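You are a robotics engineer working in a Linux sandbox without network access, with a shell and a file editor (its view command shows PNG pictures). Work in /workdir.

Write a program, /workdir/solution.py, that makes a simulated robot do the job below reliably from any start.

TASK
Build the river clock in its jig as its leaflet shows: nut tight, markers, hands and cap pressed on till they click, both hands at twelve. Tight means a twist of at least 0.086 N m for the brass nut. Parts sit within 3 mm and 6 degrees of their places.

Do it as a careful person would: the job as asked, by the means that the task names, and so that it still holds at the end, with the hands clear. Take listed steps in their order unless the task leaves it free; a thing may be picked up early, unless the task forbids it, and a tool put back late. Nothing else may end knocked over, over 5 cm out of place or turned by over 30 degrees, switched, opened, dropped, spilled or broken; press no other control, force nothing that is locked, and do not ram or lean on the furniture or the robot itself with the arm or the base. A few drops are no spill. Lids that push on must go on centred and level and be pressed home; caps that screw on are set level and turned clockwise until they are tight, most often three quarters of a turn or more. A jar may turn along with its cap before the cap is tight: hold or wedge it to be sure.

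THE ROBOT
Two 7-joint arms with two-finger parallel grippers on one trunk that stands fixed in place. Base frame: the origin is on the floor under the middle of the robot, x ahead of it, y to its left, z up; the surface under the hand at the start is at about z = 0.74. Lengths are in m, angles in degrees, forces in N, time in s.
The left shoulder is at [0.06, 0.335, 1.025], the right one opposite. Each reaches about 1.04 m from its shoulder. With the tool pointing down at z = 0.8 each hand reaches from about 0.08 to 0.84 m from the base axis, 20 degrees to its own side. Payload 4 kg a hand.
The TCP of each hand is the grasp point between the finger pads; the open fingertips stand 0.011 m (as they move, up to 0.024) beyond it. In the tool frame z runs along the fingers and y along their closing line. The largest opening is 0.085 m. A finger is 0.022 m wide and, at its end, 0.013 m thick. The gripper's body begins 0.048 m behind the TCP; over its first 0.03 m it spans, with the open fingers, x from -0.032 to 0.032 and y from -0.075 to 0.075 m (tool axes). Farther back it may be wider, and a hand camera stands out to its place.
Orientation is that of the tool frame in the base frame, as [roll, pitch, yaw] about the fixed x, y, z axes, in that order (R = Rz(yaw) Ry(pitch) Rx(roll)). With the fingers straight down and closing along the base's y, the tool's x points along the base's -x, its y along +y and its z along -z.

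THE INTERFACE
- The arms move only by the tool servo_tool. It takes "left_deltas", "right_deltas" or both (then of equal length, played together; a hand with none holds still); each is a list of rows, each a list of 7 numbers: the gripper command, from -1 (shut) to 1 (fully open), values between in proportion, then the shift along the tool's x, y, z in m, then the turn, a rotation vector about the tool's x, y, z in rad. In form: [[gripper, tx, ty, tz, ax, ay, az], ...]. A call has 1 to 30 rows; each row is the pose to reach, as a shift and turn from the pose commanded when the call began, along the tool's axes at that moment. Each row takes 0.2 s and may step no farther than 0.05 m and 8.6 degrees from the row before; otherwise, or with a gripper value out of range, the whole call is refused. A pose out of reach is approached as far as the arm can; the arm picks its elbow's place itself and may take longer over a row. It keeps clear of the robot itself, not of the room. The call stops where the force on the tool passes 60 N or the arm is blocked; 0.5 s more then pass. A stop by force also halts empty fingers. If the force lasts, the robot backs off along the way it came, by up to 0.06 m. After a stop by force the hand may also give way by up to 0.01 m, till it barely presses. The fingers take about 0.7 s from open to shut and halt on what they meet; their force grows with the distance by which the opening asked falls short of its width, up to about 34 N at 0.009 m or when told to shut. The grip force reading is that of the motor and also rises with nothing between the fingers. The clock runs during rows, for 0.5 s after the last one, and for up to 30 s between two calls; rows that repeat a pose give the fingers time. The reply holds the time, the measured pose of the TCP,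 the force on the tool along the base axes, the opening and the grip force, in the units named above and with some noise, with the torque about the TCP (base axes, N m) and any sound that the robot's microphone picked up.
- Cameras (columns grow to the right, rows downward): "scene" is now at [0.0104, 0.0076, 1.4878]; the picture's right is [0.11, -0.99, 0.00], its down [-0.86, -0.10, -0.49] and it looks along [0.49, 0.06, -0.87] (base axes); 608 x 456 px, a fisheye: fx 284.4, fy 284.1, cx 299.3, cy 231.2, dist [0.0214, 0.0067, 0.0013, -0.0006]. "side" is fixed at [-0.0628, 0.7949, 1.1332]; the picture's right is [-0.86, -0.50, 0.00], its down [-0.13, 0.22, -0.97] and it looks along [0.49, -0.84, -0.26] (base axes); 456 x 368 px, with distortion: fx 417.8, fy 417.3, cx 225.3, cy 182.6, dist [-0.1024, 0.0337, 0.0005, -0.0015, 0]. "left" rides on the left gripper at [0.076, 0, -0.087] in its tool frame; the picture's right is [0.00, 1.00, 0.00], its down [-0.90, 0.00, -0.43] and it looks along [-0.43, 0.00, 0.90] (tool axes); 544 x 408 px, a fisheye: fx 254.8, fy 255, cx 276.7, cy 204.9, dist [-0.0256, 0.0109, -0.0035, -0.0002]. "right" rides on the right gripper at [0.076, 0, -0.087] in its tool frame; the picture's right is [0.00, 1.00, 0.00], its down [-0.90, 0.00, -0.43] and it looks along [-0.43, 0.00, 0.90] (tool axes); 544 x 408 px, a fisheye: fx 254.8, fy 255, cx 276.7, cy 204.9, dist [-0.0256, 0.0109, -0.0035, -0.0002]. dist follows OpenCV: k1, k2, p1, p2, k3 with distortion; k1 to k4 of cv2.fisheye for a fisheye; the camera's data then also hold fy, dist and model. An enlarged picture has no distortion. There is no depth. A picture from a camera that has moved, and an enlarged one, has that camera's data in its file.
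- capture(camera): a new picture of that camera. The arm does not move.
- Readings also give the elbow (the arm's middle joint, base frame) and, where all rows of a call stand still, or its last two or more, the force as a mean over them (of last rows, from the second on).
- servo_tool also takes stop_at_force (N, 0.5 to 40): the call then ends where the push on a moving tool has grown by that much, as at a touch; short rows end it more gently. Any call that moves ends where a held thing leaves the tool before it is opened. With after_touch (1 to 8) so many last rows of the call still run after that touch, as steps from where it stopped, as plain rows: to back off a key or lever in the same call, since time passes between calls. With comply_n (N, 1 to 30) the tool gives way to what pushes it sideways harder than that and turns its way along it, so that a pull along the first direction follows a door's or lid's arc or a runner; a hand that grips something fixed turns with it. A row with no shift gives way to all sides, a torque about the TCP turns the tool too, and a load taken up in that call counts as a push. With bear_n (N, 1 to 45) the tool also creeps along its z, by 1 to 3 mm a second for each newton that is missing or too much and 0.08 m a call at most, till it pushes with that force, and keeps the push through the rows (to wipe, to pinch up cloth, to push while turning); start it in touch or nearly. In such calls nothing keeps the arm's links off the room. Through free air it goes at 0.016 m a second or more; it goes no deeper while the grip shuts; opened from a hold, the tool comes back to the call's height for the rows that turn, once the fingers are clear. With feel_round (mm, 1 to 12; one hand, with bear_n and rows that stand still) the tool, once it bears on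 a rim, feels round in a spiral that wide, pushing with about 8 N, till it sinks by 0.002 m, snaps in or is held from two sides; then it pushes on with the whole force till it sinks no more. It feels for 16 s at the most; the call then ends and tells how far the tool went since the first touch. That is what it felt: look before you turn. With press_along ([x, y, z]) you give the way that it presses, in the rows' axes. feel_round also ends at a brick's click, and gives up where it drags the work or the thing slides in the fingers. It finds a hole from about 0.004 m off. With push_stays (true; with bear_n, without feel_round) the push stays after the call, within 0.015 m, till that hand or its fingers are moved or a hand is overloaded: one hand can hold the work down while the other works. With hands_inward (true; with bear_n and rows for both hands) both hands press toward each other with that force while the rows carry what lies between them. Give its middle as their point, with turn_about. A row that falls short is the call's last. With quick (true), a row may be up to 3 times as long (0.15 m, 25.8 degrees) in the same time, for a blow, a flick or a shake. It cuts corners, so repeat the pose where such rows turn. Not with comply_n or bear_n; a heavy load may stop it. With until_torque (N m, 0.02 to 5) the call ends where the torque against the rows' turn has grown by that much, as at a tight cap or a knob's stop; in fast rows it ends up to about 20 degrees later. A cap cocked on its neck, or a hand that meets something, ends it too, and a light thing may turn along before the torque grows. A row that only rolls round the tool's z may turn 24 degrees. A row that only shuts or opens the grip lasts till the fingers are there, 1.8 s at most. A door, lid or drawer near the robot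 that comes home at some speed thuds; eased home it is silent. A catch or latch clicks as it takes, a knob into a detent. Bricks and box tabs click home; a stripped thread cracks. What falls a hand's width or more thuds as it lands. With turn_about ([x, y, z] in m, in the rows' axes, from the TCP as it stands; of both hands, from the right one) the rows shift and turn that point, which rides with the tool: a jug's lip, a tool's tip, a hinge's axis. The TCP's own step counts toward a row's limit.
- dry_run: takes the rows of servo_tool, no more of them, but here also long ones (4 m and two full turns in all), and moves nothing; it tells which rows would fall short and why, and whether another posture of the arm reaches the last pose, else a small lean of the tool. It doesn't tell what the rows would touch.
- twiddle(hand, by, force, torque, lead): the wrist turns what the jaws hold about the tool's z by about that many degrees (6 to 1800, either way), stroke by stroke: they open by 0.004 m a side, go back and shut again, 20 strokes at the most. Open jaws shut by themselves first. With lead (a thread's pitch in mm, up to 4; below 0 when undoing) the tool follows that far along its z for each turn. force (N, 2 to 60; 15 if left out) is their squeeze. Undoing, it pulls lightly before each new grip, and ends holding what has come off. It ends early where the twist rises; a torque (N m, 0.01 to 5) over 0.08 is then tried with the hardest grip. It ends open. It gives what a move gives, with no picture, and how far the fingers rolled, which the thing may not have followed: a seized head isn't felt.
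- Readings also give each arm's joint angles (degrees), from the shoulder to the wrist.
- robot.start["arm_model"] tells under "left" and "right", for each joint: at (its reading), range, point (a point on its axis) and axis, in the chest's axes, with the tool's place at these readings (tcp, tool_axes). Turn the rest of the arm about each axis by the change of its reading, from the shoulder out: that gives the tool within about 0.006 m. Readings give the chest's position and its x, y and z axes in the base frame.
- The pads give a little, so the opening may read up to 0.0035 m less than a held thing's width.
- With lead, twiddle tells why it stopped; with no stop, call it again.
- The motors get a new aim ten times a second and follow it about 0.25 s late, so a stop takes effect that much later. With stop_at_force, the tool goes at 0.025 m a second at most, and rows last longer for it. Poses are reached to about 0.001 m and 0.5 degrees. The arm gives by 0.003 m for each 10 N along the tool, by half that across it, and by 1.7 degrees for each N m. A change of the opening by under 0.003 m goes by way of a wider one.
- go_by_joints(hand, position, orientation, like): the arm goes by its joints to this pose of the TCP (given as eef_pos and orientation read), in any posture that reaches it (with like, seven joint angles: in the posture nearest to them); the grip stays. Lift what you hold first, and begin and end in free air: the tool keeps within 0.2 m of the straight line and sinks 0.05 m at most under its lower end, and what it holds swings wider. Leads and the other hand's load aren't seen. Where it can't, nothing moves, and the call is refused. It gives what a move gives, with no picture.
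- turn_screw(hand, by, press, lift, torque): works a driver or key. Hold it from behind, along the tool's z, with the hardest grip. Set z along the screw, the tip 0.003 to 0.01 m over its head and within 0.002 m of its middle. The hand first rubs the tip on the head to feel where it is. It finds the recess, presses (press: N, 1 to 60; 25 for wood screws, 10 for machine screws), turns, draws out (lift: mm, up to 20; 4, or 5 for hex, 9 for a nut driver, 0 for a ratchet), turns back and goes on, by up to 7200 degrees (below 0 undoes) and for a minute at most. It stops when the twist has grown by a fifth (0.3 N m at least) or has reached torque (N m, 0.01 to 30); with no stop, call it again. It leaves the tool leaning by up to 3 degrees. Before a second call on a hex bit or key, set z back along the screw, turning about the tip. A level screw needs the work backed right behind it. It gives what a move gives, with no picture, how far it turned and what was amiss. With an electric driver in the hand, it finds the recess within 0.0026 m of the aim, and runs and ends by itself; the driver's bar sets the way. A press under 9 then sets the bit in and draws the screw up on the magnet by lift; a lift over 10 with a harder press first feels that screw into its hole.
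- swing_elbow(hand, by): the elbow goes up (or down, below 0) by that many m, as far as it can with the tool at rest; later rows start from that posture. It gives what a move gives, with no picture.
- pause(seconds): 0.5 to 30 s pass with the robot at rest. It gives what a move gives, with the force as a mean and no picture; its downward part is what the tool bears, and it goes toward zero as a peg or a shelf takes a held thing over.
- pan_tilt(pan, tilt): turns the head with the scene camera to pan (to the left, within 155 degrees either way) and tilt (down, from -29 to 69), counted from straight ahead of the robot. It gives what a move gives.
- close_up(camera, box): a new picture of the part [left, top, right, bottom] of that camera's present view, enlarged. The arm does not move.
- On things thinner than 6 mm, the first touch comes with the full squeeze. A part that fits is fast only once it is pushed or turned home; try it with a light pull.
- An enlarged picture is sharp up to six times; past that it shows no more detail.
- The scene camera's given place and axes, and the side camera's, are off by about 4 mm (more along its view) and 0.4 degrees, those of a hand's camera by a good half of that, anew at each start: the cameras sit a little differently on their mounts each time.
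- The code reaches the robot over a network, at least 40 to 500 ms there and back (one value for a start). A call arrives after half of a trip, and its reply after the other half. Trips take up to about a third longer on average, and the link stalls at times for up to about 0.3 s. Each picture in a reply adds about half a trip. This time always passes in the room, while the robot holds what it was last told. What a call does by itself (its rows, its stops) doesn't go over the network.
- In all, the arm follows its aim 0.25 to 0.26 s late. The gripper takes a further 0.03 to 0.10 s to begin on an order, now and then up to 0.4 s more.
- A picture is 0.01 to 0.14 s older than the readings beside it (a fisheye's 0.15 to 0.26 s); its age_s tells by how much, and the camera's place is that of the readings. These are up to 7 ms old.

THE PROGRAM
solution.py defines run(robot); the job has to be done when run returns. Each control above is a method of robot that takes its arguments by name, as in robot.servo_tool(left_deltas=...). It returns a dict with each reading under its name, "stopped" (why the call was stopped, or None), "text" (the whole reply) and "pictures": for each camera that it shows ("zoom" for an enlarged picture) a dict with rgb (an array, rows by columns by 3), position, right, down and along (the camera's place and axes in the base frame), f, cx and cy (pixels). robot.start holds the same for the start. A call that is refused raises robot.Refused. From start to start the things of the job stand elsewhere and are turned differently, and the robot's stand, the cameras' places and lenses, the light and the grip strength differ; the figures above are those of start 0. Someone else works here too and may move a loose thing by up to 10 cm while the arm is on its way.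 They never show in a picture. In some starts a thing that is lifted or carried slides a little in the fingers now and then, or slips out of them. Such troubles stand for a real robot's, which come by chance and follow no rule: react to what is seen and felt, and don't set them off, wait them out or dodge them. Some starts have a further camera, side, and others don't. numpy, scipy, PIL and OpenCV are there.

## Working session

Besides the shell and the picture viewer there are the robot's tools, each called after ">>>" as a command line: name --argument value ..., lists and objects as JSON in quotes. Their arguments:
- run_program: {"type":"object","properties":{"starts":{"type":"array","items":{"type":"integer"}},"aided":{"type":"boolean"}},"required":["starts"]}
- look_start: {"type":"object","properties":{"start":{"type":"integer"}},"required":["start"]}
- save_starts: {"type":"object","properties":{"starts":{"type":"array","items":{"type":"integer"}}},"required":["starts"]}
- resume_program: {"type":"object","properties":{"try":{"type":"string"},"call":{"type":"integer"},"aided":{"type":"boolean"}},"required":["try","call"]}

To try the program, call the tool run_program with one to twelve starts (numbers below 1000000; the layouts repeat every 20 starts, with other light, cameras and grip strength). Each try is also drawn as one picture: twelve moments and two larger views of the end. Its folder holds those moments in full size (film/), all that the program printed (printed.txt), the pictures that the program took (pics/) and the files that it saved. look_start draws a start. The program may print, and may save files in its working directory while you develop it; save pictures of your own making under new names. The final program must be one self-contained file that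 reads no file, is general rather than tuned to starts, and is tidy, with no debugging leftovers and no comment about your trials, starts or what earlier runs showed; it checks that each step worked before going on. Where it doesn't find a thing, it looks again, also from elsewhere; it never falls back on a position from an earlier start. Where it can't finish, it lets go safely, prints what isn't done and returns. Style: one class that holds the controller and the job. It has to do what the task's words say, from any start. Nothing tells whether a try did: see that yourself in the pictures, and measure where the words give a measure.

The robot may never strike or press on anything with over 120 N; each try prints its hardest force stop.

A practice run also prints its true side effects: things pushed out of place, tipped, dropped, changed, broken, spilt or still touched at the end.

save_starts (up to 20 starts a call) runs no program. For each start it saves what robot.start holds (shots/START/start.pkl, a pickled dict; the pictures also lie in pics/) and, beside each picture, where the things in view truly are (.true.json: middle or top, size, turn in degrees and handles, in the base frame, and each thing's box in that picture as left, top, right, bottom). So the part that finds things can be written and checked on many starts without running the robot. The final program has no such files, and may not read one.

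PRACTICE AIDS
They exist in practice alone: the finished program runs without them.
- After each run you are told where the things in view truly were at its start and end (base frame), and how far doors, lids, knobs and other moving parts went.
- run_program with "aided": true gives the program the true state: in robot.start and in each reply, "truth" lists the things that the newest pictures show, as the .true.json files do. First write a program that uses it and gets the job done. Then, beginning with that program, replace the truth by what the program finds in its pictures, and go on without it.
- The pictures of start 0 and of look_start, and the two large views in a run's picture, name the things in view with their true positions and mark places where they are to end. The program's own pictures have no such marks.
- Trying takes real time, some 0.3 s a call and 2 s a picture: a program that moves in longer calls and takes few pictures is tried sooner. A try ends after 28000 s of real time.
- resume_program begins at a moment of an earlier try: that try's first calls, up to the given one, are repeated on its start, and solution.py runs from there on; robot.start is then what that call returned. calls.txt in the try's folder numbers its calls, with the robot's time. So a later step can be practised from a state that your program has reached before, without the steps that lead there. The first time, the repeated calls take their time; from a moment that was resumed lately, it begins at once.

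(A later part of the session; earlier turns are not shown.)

```bash
cd /workdir; sed -n 420,900p dev/clock.py
```

```text
def facing(view, point, down, half, step):
    """What a view shows within half of a point, square to the line of sight, a step a pixel."""
    sight, count = unit(point - view.origin), int(half / step)
    axes = np.array([np.cross(down, sight), down, sight]).T
    rows, columns = np.mgrid[-count:count + 1, -count:count + 1] * step
    points = point + np.dstack([columns, rows]) @ axes[:, :2].T
    pixels = view.f * step / np.linalg.norm(point - view.origin)
    soft = cv2.GaussianBlur(view.rgb, (0, 0), max(0.3, 0.4 * pixels))
    rgb = cv2.remap(soft, project(view, points), None, cv2.INTER_LINEAR,
                    borderMode=cv2.BORDER_REPLICATE)
    return SimpleNamespace(rgb=rgb, points=points, axes=axes)


def silhouette(pieces, axes, half, step):
    """The share of each pixel that convex pieces cover when they are seen along some axes."""
    count = int(half / step)
    mask = np.zeros((2 * count + 1, 2 * count + 1), "u1")
    for piece in pieces:
        corners = cv2.convexHull((16 * (count + piece @ axes[:, :2] / step)).astype("i4"))
        cv2.fillConvexPoly(mask, corners, 255, cv2.LINE_AA, 4)
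    return mask.astype("f4") / 255


def part_mask(part, pieces, axes, half, step):
    """The silhouette of a small part's pieces without the mouth of its bore."""
    mask = silhouette(pieces, axes, half, step)
    radius, z = (part.bore, part.wall) if axes[2, 2] < 0 else (part.socket, 0)
    if radius and abs(axes[2, 2]) > 0.3:
        mask *= 1 - silhouette([arc(radius, z)[:, 0] - part.middle], axes, half, step)
    return mask


def part_palette(view, part, pose):
    """The colours of an upright part's head or hub in a view."""
    middle = pose[:3] + yawed(pose[3]).apply(part.middle)
    sizes = (0.035, 0.3 * MM)
    patch = facing(view, middle, unit(np.cross(middle - view.origin, [1, 0, 0])), *sizes)
    mask = part_mask(part, solids(part)[:1], yawed(-pose[3]).as_matrix() @ patch.axes, *sizes)
    return palette(patch.rgb[cv2.erode(mask, np.ones((5, 5))) > 0.9])


def edge_ways(picture):
    """The direction of a picture's edges, as a unit vector at twice its angle, and their strength."""
    soft = cv2.GaussianBlur(picture, (0, 0), 1)
    du, dv = (np.atleast_3d(cv2.Sobel(soft, -1, *order, scale=1 / 8)) for order in ((1, 0), (0, 1)))
    doubled = np.dstack([(du * du - dv * dv).mean(2), (2 * du * dv).mean(2)])
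    square = np.linalg.norm(doubled, axis=2, keepdims=True)
    return doubled / (square + 1e-12), np.sqrt(square)


def socket_depth(view, face):
    """How much darker than all round it the darkest spot near the middle of a face is."""
    patch = facing(view, face, unit(np.cross(face - view.origin, [1, 0, 0])), 6 * MM, 0.2 * MM)
    grey = cv2.GaussianBlur(np.log(patch.rgb + 12.0).mean(2), (0, 0), 1.5).ravel()
    points = patch.points.reshape(-1, 3)
    darkest = np.where(np.linalg.norm(points - face, axis=1) < 2.5 * MM, grey, np.inf).argmin()
    ring = np.abs(np.linalg.norm(points - points[darkest], axis=1) - 2.5 * MM) < 0.5 * MM
    return np.percentile(grey[ring], 10) - grey[darkest]


def covered(view, points, known):
    """Which points are in line of sight with known parts, given as pairs with their poses."""
    hidden = np.zeros(points.shape[:-1], bool)
    for part, pose in known:
        behind = through(view.origin, points, pose[2] + part.top / 2)
        hidden |= beside(part_block(part, pose), behind) < 3 * MM
    return hidden


def fit_tumbled(views, part, colours, guess, known):
    """How a small part of some colours lies near a guess of its middle, from two views.

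    Its silhouette is matched with the edges and the colours of both views at once. They are turned
    so that the part has to be in the same row in both.
    """
    def features(view, common):
        patch = facing(view, guess, down, size + span, step)
        own, other = (shares[colour_bins(patch.rgb)] for shares in (colours + 1e-6, common))
        ways, strength = edge_ways(np.log(patch.rgb.astype("f4") + 12))
        likeness = (own - other) / (own + other) * colours.any()
        patch.layers = np.dstack([ways * strength / (strength + 0.01), likeness]).astype("f4")
        patch.layers[covered(view, patch.points, known)] = 0
        return patch

    def match(yaw, tilt, roll):
        turn, maps, edges, hues = tumbled(yaw, tilt, roll), [], [], []
        for patch in patches:
            axes = turn.as_matrix().T @ patch.axes
            mask = part_mask(part, pieces, axes, size, step)
            stem_in_front = pieces[1:] if part.stem and axes[2, 2] > 0.7 else []
            ways, strength = edge_ways(mask + silhouette(stem_in_front, axes, size, step))
            length, area = strength * step / MM, 0.2 * mask * (step / MM) ** 2
            template = np.dstack([ways * length, area]).astype("f4")
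            agreement = signal.fftconvolve(patch.layers, template[::-1, ::-1], "valid", (0, 1))
            maps.append(agreement.sum(2) - 0.15 * length.sum())
            edges.append(agreement[..., :2].sum(2) / length.sum())
            hues.append(agreement[..., 2] / area.sum())
        slack = int(MM / step)
        rows = sum(ndimage.maximum_filter1d(one.max(1), 2 * slack + 1) for one in maps)
        near = np.abs(np.arange(len(rows)) - rows.argmax())[:, None] <= slack
        spots, slopes, score = [], [], 0
        for view, patch, one, edge, hue in zip(views, patches, maps, edges, hues):
            peak = np.unravel_index(np.where(near, one, -np.inf).argmax(), one.shape)
            score += (edge[peak] + 0.2 * min(0, hue[peak])) / 2
            spot = patch.points[tuple(np.add(peak, len(mask) // 2))]
            spots.append(through(view.origin, spot, guess[2]))
            slopes.append((view.origin - spot) / (view.origin - spot)[2])
        gap, closing = spots[0] - spots[1], slopes[0] - slopes[1]
        middle = np.mean(spots, 0) - (gap @ closing) / (closing @ closing) * np.mean(slopes, 0)
        return SimpleNamespace(evidence=rows.max(), score=score, yaw=yaw, tilt=tilt, roll=roll,
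                               middle=middle, origin=middle - turn.apply(part.middle),
                               up=turn.apply(UP))

    pieces, commons = solids(part), [palette(view.rgb[::3, ::3]) for view in views]
    size = np.linalg.norm(np.concatenate(pieces), axis=1).max() + 3 * MM
    yaws = range(0, 360, 10 if part.blade.size else 15)
    turns = [(yaw, tilt, 0) for tilt in part.tilts for yaw in yaws
             if tilt % 180 or part.blade.size or not yaw]
    turns += [(yaw, 0, 90) for yaw in yaws if part.blade.size]
    for step, span in ((0.8 * MM, 0.022), (0.4 * MM, 4 * MM), (0.3 * MM, 3 * MM)):
        down = unit(np.cross(*(guess - view.origin for view in views)))
        patches = [features(view, common) for view, common in zip(views, commons)]
        found = max((match(*turn) for turn in turns), key=lambda one: one.evidence + one.up[2])
        guess = found.middle
        if span < 0.01:
            turns = list(itertools.product(found.yaw + np.arange(-8, 9, 4),
                                           found.tilt + np.arange(-12, 13, 6),
                                           {found.roll, -found.roll}))
    if part is CAP and abs(found.up[2]) > 0.8:
        hollow = np.mean([socket_depth(view, guess + 3 * MM * UP) for view in views]) > 0.3
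        return match(found.yaw, 170 * hollow, 0)
    return found


def top_view(views, z):
    """The views joined to a picture of the bench at one height, 1 mm a pixel, and its points."""
    x, y = np.meshgrid(np.arange(0.27, 0.78, MM), np.arange(-0.46, 0.54, MM), indexing="ij")
    points = np.stack([x, y, np.full_like(x, z)], -1)
    picture, nearest = np.zeros(points.shape, "f4"), np.ones(x.shape)
    for view in views:
        pixels = project(view, points)
        middle = (np.array(view.rgb.shape[1::-1]) - 1) / 2
        off_middle = np.abs(pixels / middle - 1).max(-1)
        better = off_middle < nearest
        picture[better] = cv2.remap(view.rgb, pixels, None, cv2.INTER_LINEAR)[better]
        nearest[better] = off_middle[better]
    return picture + 1, points


def blobs(mask, picture, points, least, most):
    """The patches of a mask with an area (square mm) between two bounds, the largest first."""
    labels, _ = ndimage.label(ndimage.binary_opening(mask, np.ones((4, 4))))
    found = []
    for number, box in enumerate(ndimage.find_objects(labels), 1):
        inside = labels[box] == number
        if least <= inside.sum() <= most:
            spots = points[box][inside]
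            middle, sides, angle = cv2.minAreaRect((spots[:, :2] / MM).astype("f4"))
            found.append(SimpleNamespace(
                area=len(spots), centre=at(np.array(middle) * MM, spots[0, 2]),
                length=max(sides) + 1, width=min(sides) + 1,
                yaw=wrap(angle + 90 * (sides[1] > sides[0]), 180),
                colour=picture[box][inside].mean(0)))
    return sorted(found, key=lambda blob: -blob.area)


def best_view(views, point):
    """The view that has a point nearest to its middle."""
    return min(views, key=lambda view: np.abs(
        project(view, point) / view.rgb.shape[1::-1] - 0.5).max())


def spot_jig(views):
    """The jig's rough pose, from its two red pins; None if it isn't seen."""
    picture, points = top_view(views, RISER)
    red, green, blue = np.moveaxis(picture, -1, 0)
    pins = blobs((red > 2.2 * green) & (red > 2.2 * blue), picture, points, 30, 900)
    for a, b in itertools.combinations(pins[:6], 2):
        if 0.04 < apart(a.centre, b.centre) < 0.065:
            yaw = wrap(bearing(a.centre - b.centre) + 90, 180)
            guess = at((a.centre + b.centre) / 2 + 84 * MM * toward(yaw), BENCH)
            pose, score = fit(best_view(views, guess), jig_outline(), [*guess, yaw],
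                              [0.015, 0.015, 0, 15], 3 * MM)
            if score > 0.6 * FOUND:
                return pose
    return None


def spot_movement(views, perches):
    """The movement's rough pose, from its black case; None if it isn't seen.

    perches: middle and radius of the places above the bench on which it may stand
    """
    picture, points = top_view(views, BENCH + CASE_HEIGHT / 2)
    soft = cv2.blur(picture, (3, 3))
    most = soft.max(-1)
    dark = (most < 0.6 * np.median(most[most > 2])) & (most < 1.5 * soft.min(-1)) & (most > 2)
    best, least = None, 1.2 * FOUND
    for blob in blobs(dark & ~tray_green(soft), picture, points, 1200, 7000):
        view, guess = best_view(views, blob.centre), at(blob.centre, BENCH)
        for perch, radius in perches:
            place = through(view.origin, blob.centre, perch[2] + CASE_HEIGHT / 2)
            if apart(place, perch) < radius:
                guess = at(place, perch[2])
        pose, score = fit_solid(view, case_outline, [*guess, blob.yaw], [0.015, 0.015, 0, 45],
                                3 * MM)
        if score > least:
            best, least = pose, score
    return best


def fit_dial(view, guess, span):
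    """The pose of the dial's face near a point, whichever way it is turned, and its score."""
    rim, _ = fit(view, arc(DIAL_RADIUS, 0), [*guess, 0], [span, span, 0, 0], 3 * MM)
    return fit(view, dial_outline(), rim, [4 * MM, 4 * MM, 0, 180], 2 * MM)


def spot_dial(views):
    """The rough pose of the dial's face, from its blue river; None if it isn't seen."""
    for ground in (RISER, BENCH):
        picture, points = top_view(views, ground + DIAL_THICKNESS)
        river = picture[..., 2] > 1.25 * picture[..., 0] + 10
        for blob in blobs(river, picture, points, 1500, 15000):
            pose, score = fit_dial(best_view(views, blob.centre), blob.centre, 0.04)
            if score > 0.8 * FOUND:
                return pose
    return None


def tray_green(picture):
    """Which pixels have the green of the trays, in warm light or in cold."""
    red, green, blue = np.moveaxis(picture, -1, 0)
    return (green > 1.06 * red) & (green > blue) & (green ** 2.0 > 1.22 * red * blue)


def spot_trays(views):
    """The markers' holder and the wider parts board, as obstacles."""
    trays = []
    for top in (HOLDER, BOARD):
        (foot, points), (face, _) = top_view(views, BENCH), top_view(views, top)
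        green = np.all([ndimage.binary_fill_holes(tray_green(one)) for one in (foot, face)], 0)
        trays += [block(tray.centre, top, half=np.array([tray.length, tray.width]) * MM / 2,
                        yaw=tray.yaw) for tray in blobs(green, foot, points, 8000, 70000)
                  if (tray.width < 110) == (top == HOLDER)]
    return trays


def unlikeness(part, blob, shade, sizes=3):
    """How unlike a part a patch of a top view is; shade is the colour of the trays there."""
    red, _, blue = np.log(blob.colour / shade)
    looks = [blob.length, blob.width, red, red - blue]
    return np.linalg.norm((looks - part.looks) / [sizes, sizes, 0.3, 0.3])


def spot_changes(view, earlier, known):
    """Patches that a view shows and an earlier one from there didn't, other than known parts."""
    (picture, points), (before, _) = top_view([view], TRAY), top_view([earlier], TRAY)
    now, then = (cv2.GaussianBlur(np.log(one + 12), (0, 0), 1) for one in (picture, before))
    near = np.ones((3, 3), "u1")
    change = np.maximum(now - cv2.dilate(then, near), cv2.erode(then, near) - now).max(-1)
    mask = (change > 0.12) & ~tray_green(picture) & (picture[..., 1] > 1) & (before[..., 1] > 1)
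    mask[mask] = ~covered(view, points[mask], known)
    return blobs(ndimage.binary_closing(mask, near), picture, points, 40, 2500)


def tray_shade(views):
    picture, _ = top_view(views, TRAY)
    return np.median(np.r_[picture[tray_green(picture)], [(70, 100, 80)]], 0)


def spot_parts(views, parts):
    """Pairs of a part and its rough pose, for those of the parts that lie on the green trays.

    The yaw of a round part is the one to grip it with.
    """
    picture, points = top_view(views, TRAY + 4 * MM)
    tray = tray_green(picture)
    found = blobs(ndimage.binary_fill_holes(tray) & ~tray, picture, points, 60, 1500)
    if not found or not parts:
        return []
    shade = tray_shade(views)
    unlike = np.minimum(4, [[unlikeness(part, blob, shade) for blob in found] for part in parts])
    pairs = []
    for row, column in zip(*linear_sum_assignment(unlike ** 2)):
        part, blob = parts[row], found[column]
        if unlike[row, column] < 4:
            yaw = blob.yaw if part.blade.size else 90 if part.stem else 120
            pairs.append((part, np.r_[at(blob.centre - part.middle[0] * toward(yaw), TRAY), yaw]))
    return pairs


class ClockBuilder:
    """The controller of both arms, and the job."""

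    def __init__(self, robot):
        self.robot = robot
        self.state = dict(robot.start)
        self.lens = dict(robot.start["pictures"])
        self.aim = {hand: self.pose(hand) for hand in PARKING}
        self.gap = {hand: FULL_OPENING for hand in PARKING}
        self.shut, self.taken_from = {hand: 0 for hand in PARKING}, {}
        self.width = {hand: 0 for hand in PARKING}
        self.camera_shift = {camera: np.zeros(3) for camera in ("left", "right", "scene")}
        self.jig = self.axis = self.twelve = self.clasp = self.vacated = None
        self.views, self.reference, self.trays = [], [], []
        self.loose = [RUBBER, STEEL, NUT, *[BRASS] * 4, *[MAPLE] * 8, HOUR, MINUTE, CAP]
        self.stock, self.mounted = [], []
        self.colours = {id(part): np.zeros((48, 48, 48)) for part in self.loose}
        self.begin_step()

    def begin_step(self):
        self.clicks = self.failures = self.examined = 0
        self.home = self.laid = self.in_hand = self.middle_in_hand = None
        self.lifted, self.misses = False, []

    # --- Readings and moves ----------------------------------------------------------------------

    def call(self, control, **arguments):
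        reply = getattr(self.robot, control)(**arguments)
        self.state.update(reply)
        self.clicks += any(row.startswith("heard") and ("snap" in row or "click" in row)
                           for row in reply["text"].splitlines())
        return reply

    def pose(self, hand):
        turn = Rotation.from_euler("xyz", self.state[f"{hand}_orientation"], degrees=True)
        return np.array(self.state[f"{hand}_eef_pos"]), turn

    def height(self, hand):
        return self.state[f"{hand}_eef_pos"][2]

    def is_shut_on_something(self, hand):
        return self.gap[hand] == self.shut[hand] < self.state[f"{hand}_opening"] - 2 * MM

    def holds(self, hand):
        """Whether the fingers still hold what they took."""
        return (self.is_shut_on_something(hand)
                and abs(self.state[f"{hand}_opening"] - self.width[hand]) < 2.5 * MM)

    def check_hold(self, hand):
        if not self.holds(hand):
            raise RuntimeError("it slipped out of the fingers")

    def rows(self, hand, poses):
        grip = float(np.clip(2 * self.gap[hand] / FULL_OPENING - 1, -1, 1))
        origin, back = self.aim[hand][0], self.aim[hand][1].inv()
        return {f"{hand}_deltas": [
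            [grip, *back.apply(place - origin).tolist(), *(back * turn).as_rotvec().tolist()]
            for place, turn in poses]}

    def follow(self, hand, poses, **options):
        """Lead the tool through poses; False if it was stopped, which only touch may do."""
        for first in range(0, len(poses), 24):
            leg = poses[first:first + 24]
            reply = self.call("servo_tool", **self.rows(hand, leg), **options)
            self.aim[hand] = leg[-1]
            if reply["stopped"] or "out of reach" in reply["text"]:
                self.aim[hand] = self.pose(hand)
                if not (options and reply["stopped"]):
                    raise RuntimeError(f"the {hand} arm: {reply['stopped'] or 'out of reach'}")
                return False
        return True

    def anchor(self, hand, place=None, like=None):
        """Tell the arm its pose in full; after a touch it is only roughly known what it aims at."""
        place, turn = self.aim[hand][0] if place is None else place, self.aim[hand][1]
        self.call("go_by_joints", hand=hand, position=place.tolist(),
                  orientation=turn.as_euler("xyz", degrees=True).tolist(),
                  like=like or list(self.state[f"{hand}_joint angles"]))
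        self.aim[hand] = (place, turn)

    def move(self, hand, place, turn=None, step=0.04, **options):
        end = (np.array(place), self.aim[hand][1] if turn is None else turn)
        return self.follow(hand, line(hand, [self.aim[hand], end], step), **options)

    def shift(self, hand, by, step=0.04, **options):
        return self.move(hand, self.aim[hand][0] + by, step=step, **options)

    def grip(self, hand, gap):
        """Set the fingers to a gap; 0 shuts them with their whole force."""
        self.gap[hand] = gap
        try:
            self.follow(hand, [self.aim[hand]])
        except RuntimeError:  # The robot halts when a thing jumps between the fingers.
            self.follow(hand, [self.aim[hand]] * 3)

    def settle(self, hand, place, turn=None, via=(), step=0.04, **options):
        """Come down on a place ever more slowly, which is how the arm stands most exactly."""
        turn = self.aim[hand][1] if turn is None else turn
        corners = [self.aim[hand], *via]
        over = np.clip(corners[-1][0][2] - place[2], 0, 22 * MM)
        corners.append((place + over * UP, turn))
        last = [(place + share * over * UP, turn) for share in (0.65, 0.4, 0.2, 0.08, 0)]
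        return self.follow(hand, line(hand, corners, step) + last, **options)

    def travel(self, hand, place, turn, gap=None):
        """Go up, across over everything on the bench and down to a place."""
        self.rise(hand, CRUISE)
        self.lean(hand, 0)
        if gap is not None:
            self.gap[hand] = gap
        over = at(place, max(CRUISE, place[2] + 22 * MM))
        if abs(lean_of(turn)) > 5:
            self.move(hand, over, tool(yaw_of(turn)))
            self.lean(hand, lean_of(turn))
        self.settle(hand, place, turn, [(over, turn)])

    def lean(self, hand, lean):
        """Bring the tool to a lean bit by bit, and keep the elbow from swinging out meanwhile."""
        place, turn = self.aim[hand]
        for now in np.linspace(lean_of(turn), lean, int((abs(lean - lean_of(turn)) + 23) / 14))[1:]:
            self.move(hand, place, tool(yaw_of(turn), now))
            for _ in range(3):
                if self.state[f"{hand}_elbow"][1] < ELBOW_BOUND:
                    shoulder, *others = self.state[f"{hand}_joint angles"]
                    self.anchor(hand, like=[shoulder + 40, *others])

    def rise(self, hand, z):
        """Go straight up to a height, gently at first."""
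        place, turn = self.aim[hand]
        if place[2] < z - 5 * MM:
            clear = (at(place, min(z, place[2] + 15 * MM)), turn)
            self.follow(hand, line(hand, [(place, turn), clear], 5.1 * MM)
                        + line(hand, [clear, (at(place, z), turn)], 0.025))
            self.anchor(hand)

    def bring(self, hand, place, turn, low):
        """Carry a thing low over the bench, so it can't fall far, then up beside the jig and on."""
        start = self.aim[hand][0]
        far = [point for point in np.linspace(at(start, low), at(place, low), 40)
               if apart(point, self.jig) > JIG_BERTH and start[2] < low < place[2]]
        self.rise(hand, low if far else place[2])
        via = [(far[-1], turn), (at(far[-1], place[2]), turn)] if far else []
        self.settle(hand, place, turn, via, step=0.02)

    def park(self, hand):
        place, turn = np.array(PARKING[hand]), tool(INWARD[hand])
        if np.linalg.norm(self.aim[hand][0] - place) > 0.02:
            self.rise(hand, CRUISE)
            self.lean(hand, 0)
            self.move(hand, place, turn)
            if self.state[f"{hand}_joint angles"][0] > 35:
                self.anchor(hand, like=ELBOW_UP)

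    def probe(self, hand, depth, force, step=2.5 * MM):
        """Go down by a depth, but no farther than a touch of that force; whether it touched."""
        return not self.shift(hand, -depth * UP, step, stop_at_force=force)

    def bear(self, hand, force, **options):
        """Let the tool sink until it bears on something with a force."""
        place, turn = self.aim[hand]
        way = {"press_along": turn.inv().apply(-UP).tolist()} if abs(lean_of(turn)) > 3 else {}
        if not self.follow(hand, [self.aim[hand]] * 15, bear_n=force, **way, **options) or options:
            place = self.pose(hand)[0]
        self.anchor(hand, at(place, self.height(hand)))

    def descend(self, place, turn):
        """Set the right TCP on a place, at just the right height; False if it met something."""
        for again in range(5):
            if again:
                self.anchor("right", place + 3 * MM * UP)
            if not self.settle("right", place, turn, stop_at_force=4):
                return False
            if np.linalg.norm((self.pose("right")[0] - place) * [0.4, 0.4, 1]) < 0.8 * MM:
                break
        return True

    def lower(self, hand, place, entry, force=3):
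        """Bring the TCP down to within entry of a place, feeling for the way where held up."""
        clicks, start = self.clicks, self.aim[hand][0]
        self.move(hand, at(place, start[2] - 8 * MM), step=3 * MM)
        tries, options = 3, {}
        while self.height(hand) > place[2] + entry and self.clicks == clicks:
            before = self.height(hand)
            self.bear(hand, force, **options)
            self.check_hold(hand)
            held_up = before - self.height(hand) < 2 * MM
            tries -= held_up
            if tries < 0:
```

```bash
cd /workdir; sed -n 900,1370p dev/clock.py
```

```text
            if tries < 0:
                raise RuntimeError("it didn't go down to its seat")
            if held_up and options:
                self.anchor(hand, at(place, self.height(hand) + 2 * MM))
            options = {"feel_round": 3} if held_up else {}

    def take(self, hand, width=None, shut=0):
        """Shut the fingers, fully or to a gap, on a thing, or on a thing of that width."""
        gap, self.shut[hand] = self.gap[hand], shut
        self.grip(hand, shut)
        self.taken_from[hand] = (self.pose(hand), gap)
        self.width[hand] = width or self.state[f"{hand}_opening"]
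        if not self.holds(hand):
            self.grip(hand, gap)
            raise RuntimeError("the fingers missed it")

    def unhand(self):
        """Open fingers that have lost their part and have shut on something else, like the shaft."""
        for hand in PARKING:
            if self.is_shut_on_something(hand) and not self.holds(hand):
                self.grip(hand, self.state[f"{hand}_opening"] + 8 * MM)

    def put_back(self, hand):
        """Set what the hand holds down where it was taken from, and let go."""
        if self.holds(hand):
            (place, turn), gap = self.taken_from[hand]
            self.travel(hand, place + 0.025 * UP, turn)
            self.probe(hand, 0.027, 4)
            self.grip(hand, gap)

    # --- Looking ---------------------------------------------------------------------------------

    def look(self, camera, point, half):
        """A close-up of what lies within half of a point."""
        lens = self.lens[camera]
        if camera == "scene":
            origin = lens["position"]
            axes = np.array([lens["right"], lens["down"], lens["along"]]).T
        else:
            tcp, turn = self.pose(camera)
            origin, axes = tcp + turn.apply(CAMERA_PLACE), (turn * CAMERA_TURN).as_matrix()
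        ray = (point - origin) @ axes
        aside = np.hypot(*ray[:2]) + 1e-9
        middle = [lens["cx"], lens["cy"]] + lens["f"] * np.arctan2(aside, ray[2]) * ray[:2] / aside
        reach = max(30, lens["f"] * half / np.linalg.norm(ray))
        size = np.array(lens["rgb"].shape[1::-1])
        box = np.r_[np.clip(middle - reach, 0, size - 20), np.clip(middle + reach, 20, size)]
        zoom = self.call("close_up", camera=camera, box=box.astype(int).tolist())["pictures"]["zoom"]
        view = SimpleNamespace(
            rgb=zoom["rgb"], f=zoom["f"], centre=np.array([zoom["cx"], zoom["cy"]]),
            axes=np.array([zoom["right"], zoom["down"], zoom["along"]]).T)
        if camera == "scene":
            view.origin = zoom["position"] + self.camera_shift[camera]
        else:
            view.origin = (origin + zoom["position"]) / 2 + turn.apply(self.camera_shift[camera])
            view.tcp = view.origin - turn.apply(CAMERA_PLACE + self.camera_shift[camera])
            view.in_tool = turn.inv().as_matrix() @ view.axes
        return view

    def look_from(self, hand, eye, yaw, point, half, gap=None):
        """A close-up of a point from the hand's camera, which is brought to eye."""
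        self.travel(hand, eye - tool(yaw).apply(CAMERA_PLACE), tool(yaw), gap)
        return self.look(hand, point, half)

    def look_down(self, hand, point, over, half, gap=None):
        return self.look_from(hand, point + over * UP, INWARD[hand], point, half, gap)

    def calibrate(self, hand):
        """Learn from the sight of its own fingers how the hand's camera sits on its mount."""
        shifts = []
        for gap in (0.06, 0.03):
            self.grip(hand, gap)
            tcp, turn = self.pose(hand)
            view = self.look(hand, tcp + turn.apply(0.02 * UP), gap / 2 + 0.02)
            view.origin, view.axes = CAMERA_PLACE, view.in_tool
            pose, score = fit(view, finger_outline(self.state[f"{hand}_opening"]), [0, 0, 0, 0],
                              [8 * MM, 8 * MM, 8 * MM, 0], MM)
            if score > FOUND:
                shifts.append(-pose[:3])
        if not shifts:
            raise RuntimeError(f"the {hand} camera doesn't show its fingers")
        self.camera_shift[hand] = np.mean(shifts, 0)

    def head_views(self):
        for hand in PARKING:
            self.park(hand)
        self.views = [self.look("scene", np.array([0.48, y, TRAY]), 0.22)
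                      for y in (0.34, 0.07, -0.2)]
        return self.views

    def surveys(self, hand):
        """Views of the bench: the last ones, new ones from the head, then some from the hand."""
        yield self.views
        yield self.head_views()
        side = np.sign(PARKING[hand][1])
        yield [self.look_down(hand, np.array([x, 0.05 + side * y, TRAY]), 0.38, 0.2)
               for x, y in ((0.4, 0.25), (0.57, 0.25), (0.57, 0.03), (0.4, 0.03))]

    def rounds(self):
        """Views that can be repeated: the head's, then what the dial hides from the head."""
        self.gap["right"] = 0.03
        yield self.head_views()
        for offset in ((0.06, -0.24, 0.33), (0.15, 0, 0.33)):
            eye = self.jig[:3] + offset
            yield [self.look_from("right", eye, 0, at(eye - [0.06, 0, 0], TRAY), 0.22)]

    # --- The jig and the movement ----------------------------------------------------------------

    def prepare(self):
        """Bring the arms clear of the room and of the head's view, and find the jig."""
        for hand, place in PARKING.items():
            self.call("go_by_joints", hand=hand, position=list(place),
                      orientation=[180, 0, INWARD[hand]], like=ELBOW_UP)
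            self.aim[hand] = self.pose(hand)
        self.call("pan_tilt", pan=6, tilt=58)
        self.lens["scene"] = self.call("capture", camera="scene")["pictures"]["scene"]
        for views in self.surveys("left"):
            rough = spot_jig(views) if views else None
            if rough is None:
                continue
            self.look_down("left", at(rough, POCKET), 0.217, 0.12)
            self.calibrate("left")
            view = self.look("left", at(rough, POCKET), 0.12)
            self.jig, score = fit(view, jig_outline(), rough, [0.025, 0.025, 0, 5], 3 * MM)
            if score > 0.6 * FOUND:
                if views is self.views:
                    self.camera_shift["scene"] += (self.jig - rough)[:3]
                    for view in views:
                        view.origin = view.origin + (self.jig - rough)[:3]
                return
        raise RuntimeError("it isn't to be seen")

    def movement_grip(self, movement, dial):
        """The yaw, width and fingertip height of a grip that has room round the movement."""
        def room(yaw):
            ends = [movement[:3] + reach * toward(yaw + 90) for reach in np.linspace(-.06, .06, 7)]
            return min(min(apart(end, dial) - DIAL_RADIUS - 0.02,
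                           outside(yawed(-self.jig[3]).apply(end - self.jig[:3]),
                                   (-0.1, -0.085), (0.08, 0.085))) for end in ends)

        for yaw in wrap(movement[3], 90) + np.array([-90, 0]):
            if room(yaw) > 0 or movement[2] > BENCH + MM:
                return yaw, CASE_WIDTH, movement[2] + CASE_HEIGHT / 2
        return wrap(bearing(movement - dial) + 90, 180) - 90, BUSH_WIDTH, BENCH + 22 * MM

    def fetch_movement(self):
        """Lift the movement from wherever it stands; return its pose there, or clear of the dial."""
        for views in self.surveys("left"):
            dial = spot_dial(views)
            if dial is None:
                continue
            movement = spot_movement(views, [(dial, DIAL_RADIUS - 0.02),
                                             (at(self.jig, POCKET + 3 * MM), 0.03)])
            if movement is None:
                continue
            self.views = []
            yaw, width, z = self.movement_grip(movement, dial)
            self.travel("left", movement[:3] + 0.1 * UP, tool(yaw), width + 0.019)
            view = self.look("left", movement[:3] + CASE_HEIGHT * UP, 0.06)
            movement, score = fit_solid(view, case_outline, movement, [0.012, 0.012, 0, 9], 2 * MM)
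            if score < 1.2 * FOUND:
                continue
            if width == CASE_WIDTH:
                yaw += wrap(movement[3] - yaw, 90)
            if not self.settle("left", at(movement, z + fingertip(width)), tool(yaw),
                               [(movement[:3] + 0.09 * UP, tool(yaw))], stop_at_force=8):
                raise RuntimeError("the fingers met something on their way down")
            self.take("left", width)
            self.shift("left", 0.022 * UP, step=5 * MM)
            overhang = DIAL_RADIUS + 0.05 - apart(movement, dial)
            if overhang > 0 and movement[2] < BENCH + MM:
                away = overhang * toward(bearing(movement - dial))
                (place, turn), gap = self.taken_from["left"]
                self.taken_from["left"] = ((place + away, turn), gap)
                self.shift("left", away, step=0.01)
                movement[:3] += away
            return movement
        raise RuntimeError("it isn't to be seen")

    def set_movement(self):
        """Put the movement into its pocket. Only a grip taken on the bench is surely level."""
        self.put_back("left")
        taken = self.fetch_movement()
        (place, turn), gap = self.taken_from["left"]
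        drop = place[2] - taken[2]
        if taken[2] > BENCH + MM and self.vacated is not None:
            self.taken_from["left"] = ((self.vacated + (drop - 3 * MM) * UP, turn), gap)
            raise RuntimeError("it has to be gripped anew on the bench")
        self.vacated = taken[:3]
        over = at(self.jig, POSTS + 0.02 + drop)
        self.bring("left", over, yawed(wrap(self.jig[3] - taken[3], 90)) * turn, over[2])
        self.settle("left", at(self.jig, POCKET + 0.018 + drop))
        self.lower("left", at(self.jig, POCKET + drop), 2.5 * MM, 6)
        self.grip("left", gap - 7 * MM)
        self.park("left")

    def check_movement(self):
        self.look_down("right", at(self.jig, POCKET), 0.217, 0.12)
        self.calibrate("right")
        view = self.look("right", at(self.jig, POCKET + CASE_HEIGHT), 0.05)
        movement, score = fit_solid(view, case_outline, [*at(self.jig, POCKET), self.jig[3]],
                                    [8 * MM, 8 * MM, 0, 10], 2 * MM)
        if score < FOUND or apart(movement, self.jig) > 4.5 * MM:
            raise RuntimeError("it isn't in the pocket")
        self.axis = movement[:3]
        self.reference = [next(self.rounds())]

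    # --- The dial --------------------------------------------------------------------------------

    def clasp_side(self, dial):
        """Where the right hand is to bear on the rim, as an angle from twelve o'clock.

        Both hands must keep off the flat and the jig's posts, and within the arms' reach.
        """
        def cost(side):
            fingers = yawed(-self.jig[3]).apply(
                dial[:3] + 0.115 * toward(dial[3] + side) - self.jig[:3])
            room = apart(np.abs(fingers), (49.5 * MM, 49.5 * MM))
            return abs(side + dial[3] + 105) + abs(side + 90) / 2 + 3000 * max(0, 0.06 - room)

        return min(range(-130, -49, 5), key=cost)

    def clasp_pose(self, hand, clasp):
        """The pose of a tool whose open fingers lean against the dial's rim.

        clasp: x and y of the dial, height of the fingertips, bearing of the right hand and
        distance of the fingertips from the middle
        """
        side = clasp[3] + 180 * (hand == "left")
        turn = tool(side + 180) * Rotation.from_euler("y", CLASP_LEAN, degrees=True)
        tips = clasp[:3] + clasp[4] * toward(side)
        return tips - turn.apply([11 * MM, 0, fingertip(CLASP_GAP)]), turn

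    def carry(self, clasps):
        """Lead both hands through clasps."""
        for first in range(0, len(clasps), 30):
            leg = clasps[first:first + 30]
            paths = {hand: [self.clasp_pose(hand, clasp) for clasp in leg] for hand in PARKING}
            reply = self.call("servo_tool", **self.rows("left", paths["left"]),
                              **self.rows("right", paths["right"]))
            if reply["stopped"] or "out of reach" in reply["text"]:
                self.aim = {hand: self.pose(hand) for hand in PARKING}
                raise RuntimeError(f"both arms: {reply['stopped'] or 'out of reach'}")
            self.aim = {hand: paths[hand][-1] for hand in PARKING}
            self.clasp = leg[-1]

    def carry_by(self, step, x=0, y=0, z=0, yaw=0, reach=0):
        """Move both hands as one and let them come to rest."""
        change = np.array([x, y, z, yaw, reach])
        count = int(np.linalg.norm(change * [1, 1, 1, 0.002, 1]) / step) + 1
        shares = [*np.arange(1, count + 1) / count, 1, 1]
        self.carry([self.clasp + share * change for share in shares])

    def squeeze(self):
        """Bring the hands together until they press on the rim with the right force."""
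        for _ in range(8):
            push = np.subtract(self.state["right_ft_force"], self.state["left_ft_force"]) / 2
            missing = CLASP_FORCE - push @ toward(self.clasp[3])
            if abs(missing) < 2.5:
                return
            self.carry_by(1.5 * MM, reach=-np.clip(missing * 0.6 * MM, -3 * MM, 4 * MM))
        raise RuntimeError("the hands don't get hold of it")

    def unclasp(self):
        """Part the hands and lift them. The robot halts once it notices that the dial is gone."""
        for _ in range(3):
            with suppress(RuntimeError):
                self.carry_by(1.5 * MM, reach=DIAL_RADIUS + 8 * MM - self.clasp[4])
                break
        self.carry_by(8 * MM, z=CRUISE - self.clasp[2])
        self.clasp = None

    def fetch_dial(self):
        """Clasp the dial between both hands; return its pose."""
        for views in self.surveys("left"):
            dial = spot_dial(views)
            if dial is None:
                continue
            self.park("right")
            view = self.look_down("left", dial[:3], 0.217, 0.115, CLASP_GAP)
            dial, score = fit_dial(view, dial[:3], 0.015)
            if score < FOUND:
                continue
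            dial[3] = wrap(dial[3])
            self.clasp = np.array([*at(dial, CRUISE), dial[3] + self.clasp_side(dial),
                                   DIAL_RADIUS + 6 * MM])
            for hand in PARKING:
                self.gap[hand] = CLASP_GAP
                self.rise(hand, CRUISE)
                self.settle(hand, *self.clasp_pose(hand, self.clasp))
            tips = max(dial[2] - DIAL_THICKNESS - 6 * MM, BENCH + 11 * MM)
            self.carry_by(0.02, z=dial[2] + 0.02 - CRUISE)
            if apart(self.see_dial(dial, 0.015), dial) > 4.5 * MM:
                raise RuntimeError("it has been moved")
            self.carry_by(5 * MM, z=tips - self.clasp[2])
            self.carry_by(2 * MM, reach=-0.012)
            self.squeeze()
            return dial
        raise RuntimeError("it isn't to be seen")

    def carry_dial(self, dial, goal):
        """Lift the dial higher than the shaft and carry it over a goal; return its pose."""
        over = np.array([*at(goal, SHAFT_TIP + 0.015 + DIAL_THICKNESS), goal[3]])
        x, y, z, yaw = over - dial
        self.carry_by(4 * MM, z=z)
        self.squeeze()
        self.carry_by(0.01, x, y, yaw=yaw)
        return self.see_dial(over, 0.015)

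    def see_dial(self, guess, span):
        """The pose of the dial between the hands."""
        view = self.look("right", guess[:3], 0.13)
        dial, _ = fit(view, dial_outline(), guess, [span, span, 0.012, 6], 3 * MM)
        dial, score = fit(view, dial_outline(), dial, [2 * MM, 2 * MM, 4 * MM, 2], MM)
        if score < 0.5 * FOUND:
            raise RuntimeError("it isn't seen between the hands")
        return dial

    def align_dial(self, dial):
        """Carry the dial over the shaft and turn it like the jig; return its pose."""
        dial = self.carry_dial(dial, [*self.axis, self.jig[3]])
        for _ in range(4):
            x, y, _ = self.axis - dial[:3]
            yaw = self.jig[3] - dial[3]
            if np.hypot(x, y) < MM and abs(yaw) < 0.7:
                break
            self.carry_by(2 * MM, x, y, yaw=yaw)
            dial = self.see_dial(dial + [x, y, 0, yaw], 4 * MM)
        return dial

    def sway_down(self, depth, width, twist):
        """Lower the dial while it sways through its place from all sides and turns to and fro."""
        rows = np.arange(1, 31 if width else 13)
        swing = np.sin(rows * np.pi / 3)
        self.carry([self.clasp + [*at(width * out * toward(6 * row), -depth * row / len(rows)),
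                                  twist * out, 0] for row, out in zip(rows, swing)])

    def lower_dial(self, dial):
        """Bring the dial down, clear of the pins; return its pose and whether it found the thread."""
        step = THREAD_TOP + DIAL_THICKNESS
        self.carry_by(2 * MM, z=step + 5 * MM - dial[2])
        dial[2], held_up, threaded = step + 5 * MM, False, False
        while dial[2] > FACE + 3 * MM and dial[2] - self.clasp[2] < DIAL_THICKNESS + 0.02:
            depth = min(0.011, dial[2] - FACE + 2 * MM)
            self.sway_down(depth, 3 * MM * (held_up or not threaded), threaded)
            before, dial = dial[2], dial - [0, 0, depth, 0]
            with suppress(RuntimeError):
                dial = self.see_dial(dial + [0, 0, depth / 2, 0], 3 * MM)
            held_up = before - dial[2] < depth / 2
            if not threaded and dial[2] < step - 3 * MM:
                self.carry_by(MM, *PIN_ROOM * toward(self.jig[3])[:2])
                threaded = True
        return dial, threaded

    def set_dial(self):
        try:
            home = self.fetch_dial()
            dial, threaded = self.lower_dial(self.align_dial(home))
            if not threaded:
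                dial = self.carry_dial(dial, home)
                self.carry_by(3 * MM, z=max(home[2] - dial[2], BENCH + 0.012 - self.clasp[2]))
                raise RuntimeError("it didn't go down to its seat")
        finally:
            if self.clasp is not None:
                self.unclasp()
        self.park("left")

    def nudge_dial(self):
        """Press the dial's flat side down and away from the pins, on which it may have caught."""
        way = toward(self.jig[3])
        self.travel("right", at(self.axis, FACE + 0.025 + fingertip(0)) - 0.042 * way, tool(90), 0)
        self.probe("right", 0.027, 3)
        place, turn = self.aim["right"]
        self.follow("right", [(place + row * 0.2 * MM * way, turn) for row in range(20)], bear_n=8)
        self.anchor("right", self.pose("right")[0])

    def check_dial(self, marked=False):
        if self.failures and self.twelve is None:
            self.nudge_dial()
        view = self.look_down("right", at(self.axis, FACE), 0.217, 0.115, 0.03)
        dial, score = fit(view, dial_outline(marked), [*at(self.axis, FACE), self.jig[3]],
                          [6 * MM, 6 * MM, 4 * MM, 10], 2 * MM)
        if (score < FOUND or apart(dial, self.axis) > 4 * MM or abs(dial[2] - FACE) > 3 * MM
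                or abs(dial[3] - self.jig[3]) > 5.5):
            raise RuntimeError("the dial doesn't sit right in the jig")
        if self.twelve is None:
            self.reference = list(self.rounds())
        self.axis, self.twelve = at((self.axis + dial[:3]) / 2, FACE), dial[3]

    # --- Fetching a small part -------------------------------------------------------------------

    def guesses(self, part):
        """Rough poses of a part on its tray, from ever newer looks at the bench."""
        for number, views in enumerate(self.surveys("right")):
            if number == 0 and self.failures:
                continue
            if number or not self.stock:
                self.stock, self.trays = spot_parts(views, self.loose), spot_trays(views)
            for index, (kind, pose) in enumerate(self.stock):
                if kind is part:
                    del self.stock[index]
                    self.home = pose[:3]
                    yield pose
                    break

    def see(self, part, guess, span, turn):
        """The pose of an upright small part near a guess, its score and the view."""
        guess = np.array(guess)
        view = self.look("right", guess[:3] + part.middle[0] * toward(guess[3]),
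                         0.04 + part.middle[0] / 2)
        return *fit_solid(view, partial(part_outline, part), guess,
                          [span, span, 0, turn if part.blade.size else 0], 1.5 * MM), view

    def pinch(self, width):
        """Take a thin thing that lies flat, with a light grip and the tips pressed on the ground."""
        self.bear("right", 8)
        self.shift("right", -3.5 * MM * UP)
        self.take("right", width, shut=width - 7 * MM)

    def grasp(self, part, guess, play=0.011):
        """Grip an upright part near a guess; False if it isn't there."""
        width = 2 * part.radius
        self.travel("right", guess[:3] + 0.055 * UP, tool(guess[3]), width + play)
        pose, score, view = self.see(part, guess, 0.01, 12)
        face = project(view, placed(arc(0.75 * part.radius, part.wall), pose[None])[:, :, 0])
        face = cv2.remap(view.rgb, face, None, cv2.INTER_LINEAR)
        if score < FOUND or tray_green(face).mean() > 0.6:
            return False
        self.colours[id(part)] += part_palette(view, part, pose)
        place = pose[:3] + (part.bite + fingertip(width)) * UP
        if self.descend(place, tool(pose[3])):
            self.take("right", width)
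        elif self.height("right") > place[2] - min(part.bite, 0) + 2.5 * MM:
            raise RuntimeError("the fingers met something on their way down")
        elif part.thin:
            turn = tool(pose[3], PINCH_LEAN)
            corner = turn.apply([-7 * MM, 0, fingertip(width)])
            self.anchor("right", place + 0.012 * UP)
            self.settle("right", pose[:3] + 4 * MM * UP - corner, turn)
            self.pinch(width)
        else:
            self.take("right", width)
        self.note_held(pose[:3], pose[:3] + yawed(pose[3]).apply(part.middle))
        self.misses = []
        return True

    def note_held(self, origin, middle):
        tcp, turn = self.pose("right")
        self.in_hand, self.middle_in_hand = turn.inv().apply([origin - tcp, middle - tcp]) * [1, 0, 1]
        self.lifted, self.laid = True, None

    def obtain(self, part, target):
        """Get a part into the fingers; False if it turns out to be on its target already."""
        if self.clicks:
            return False
        if not self.lifted and (self.failures < 2 or self.failures % 3 == 0):
            if any(self.grasp(part, guess) for guess in self.guesses(part)):
                return True
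        return self.retrieve(part, target)

    # --- A small part that has gone astray -------------------------------------------------------

    def obstacles(self):
        """What stands on the bench by now."""
        def on_jig(x, y):
            return self.jig[:3] + yawed(self.jig[3]).apply([x, y, 0]) * MM

        blocks = [block(on_jig(-9.5, 0), TRAY, half=(90 * MM, 85 * MM), yaw=self.jig[3]),
                  block(self.jig, POCKET + 5 * MM, half=(38 * MM, 38 * MM), yaw=self.jig[3]),
                  block(self.jig, RUBBER.seat, half=(28 * MM, 28 * MM), yaw=self.jig[3]),
                  block(self.axis, SHAFT_TIP, BUSH_WIDTH / 2, bottom=RUBBER.seat), *self.trays]
```

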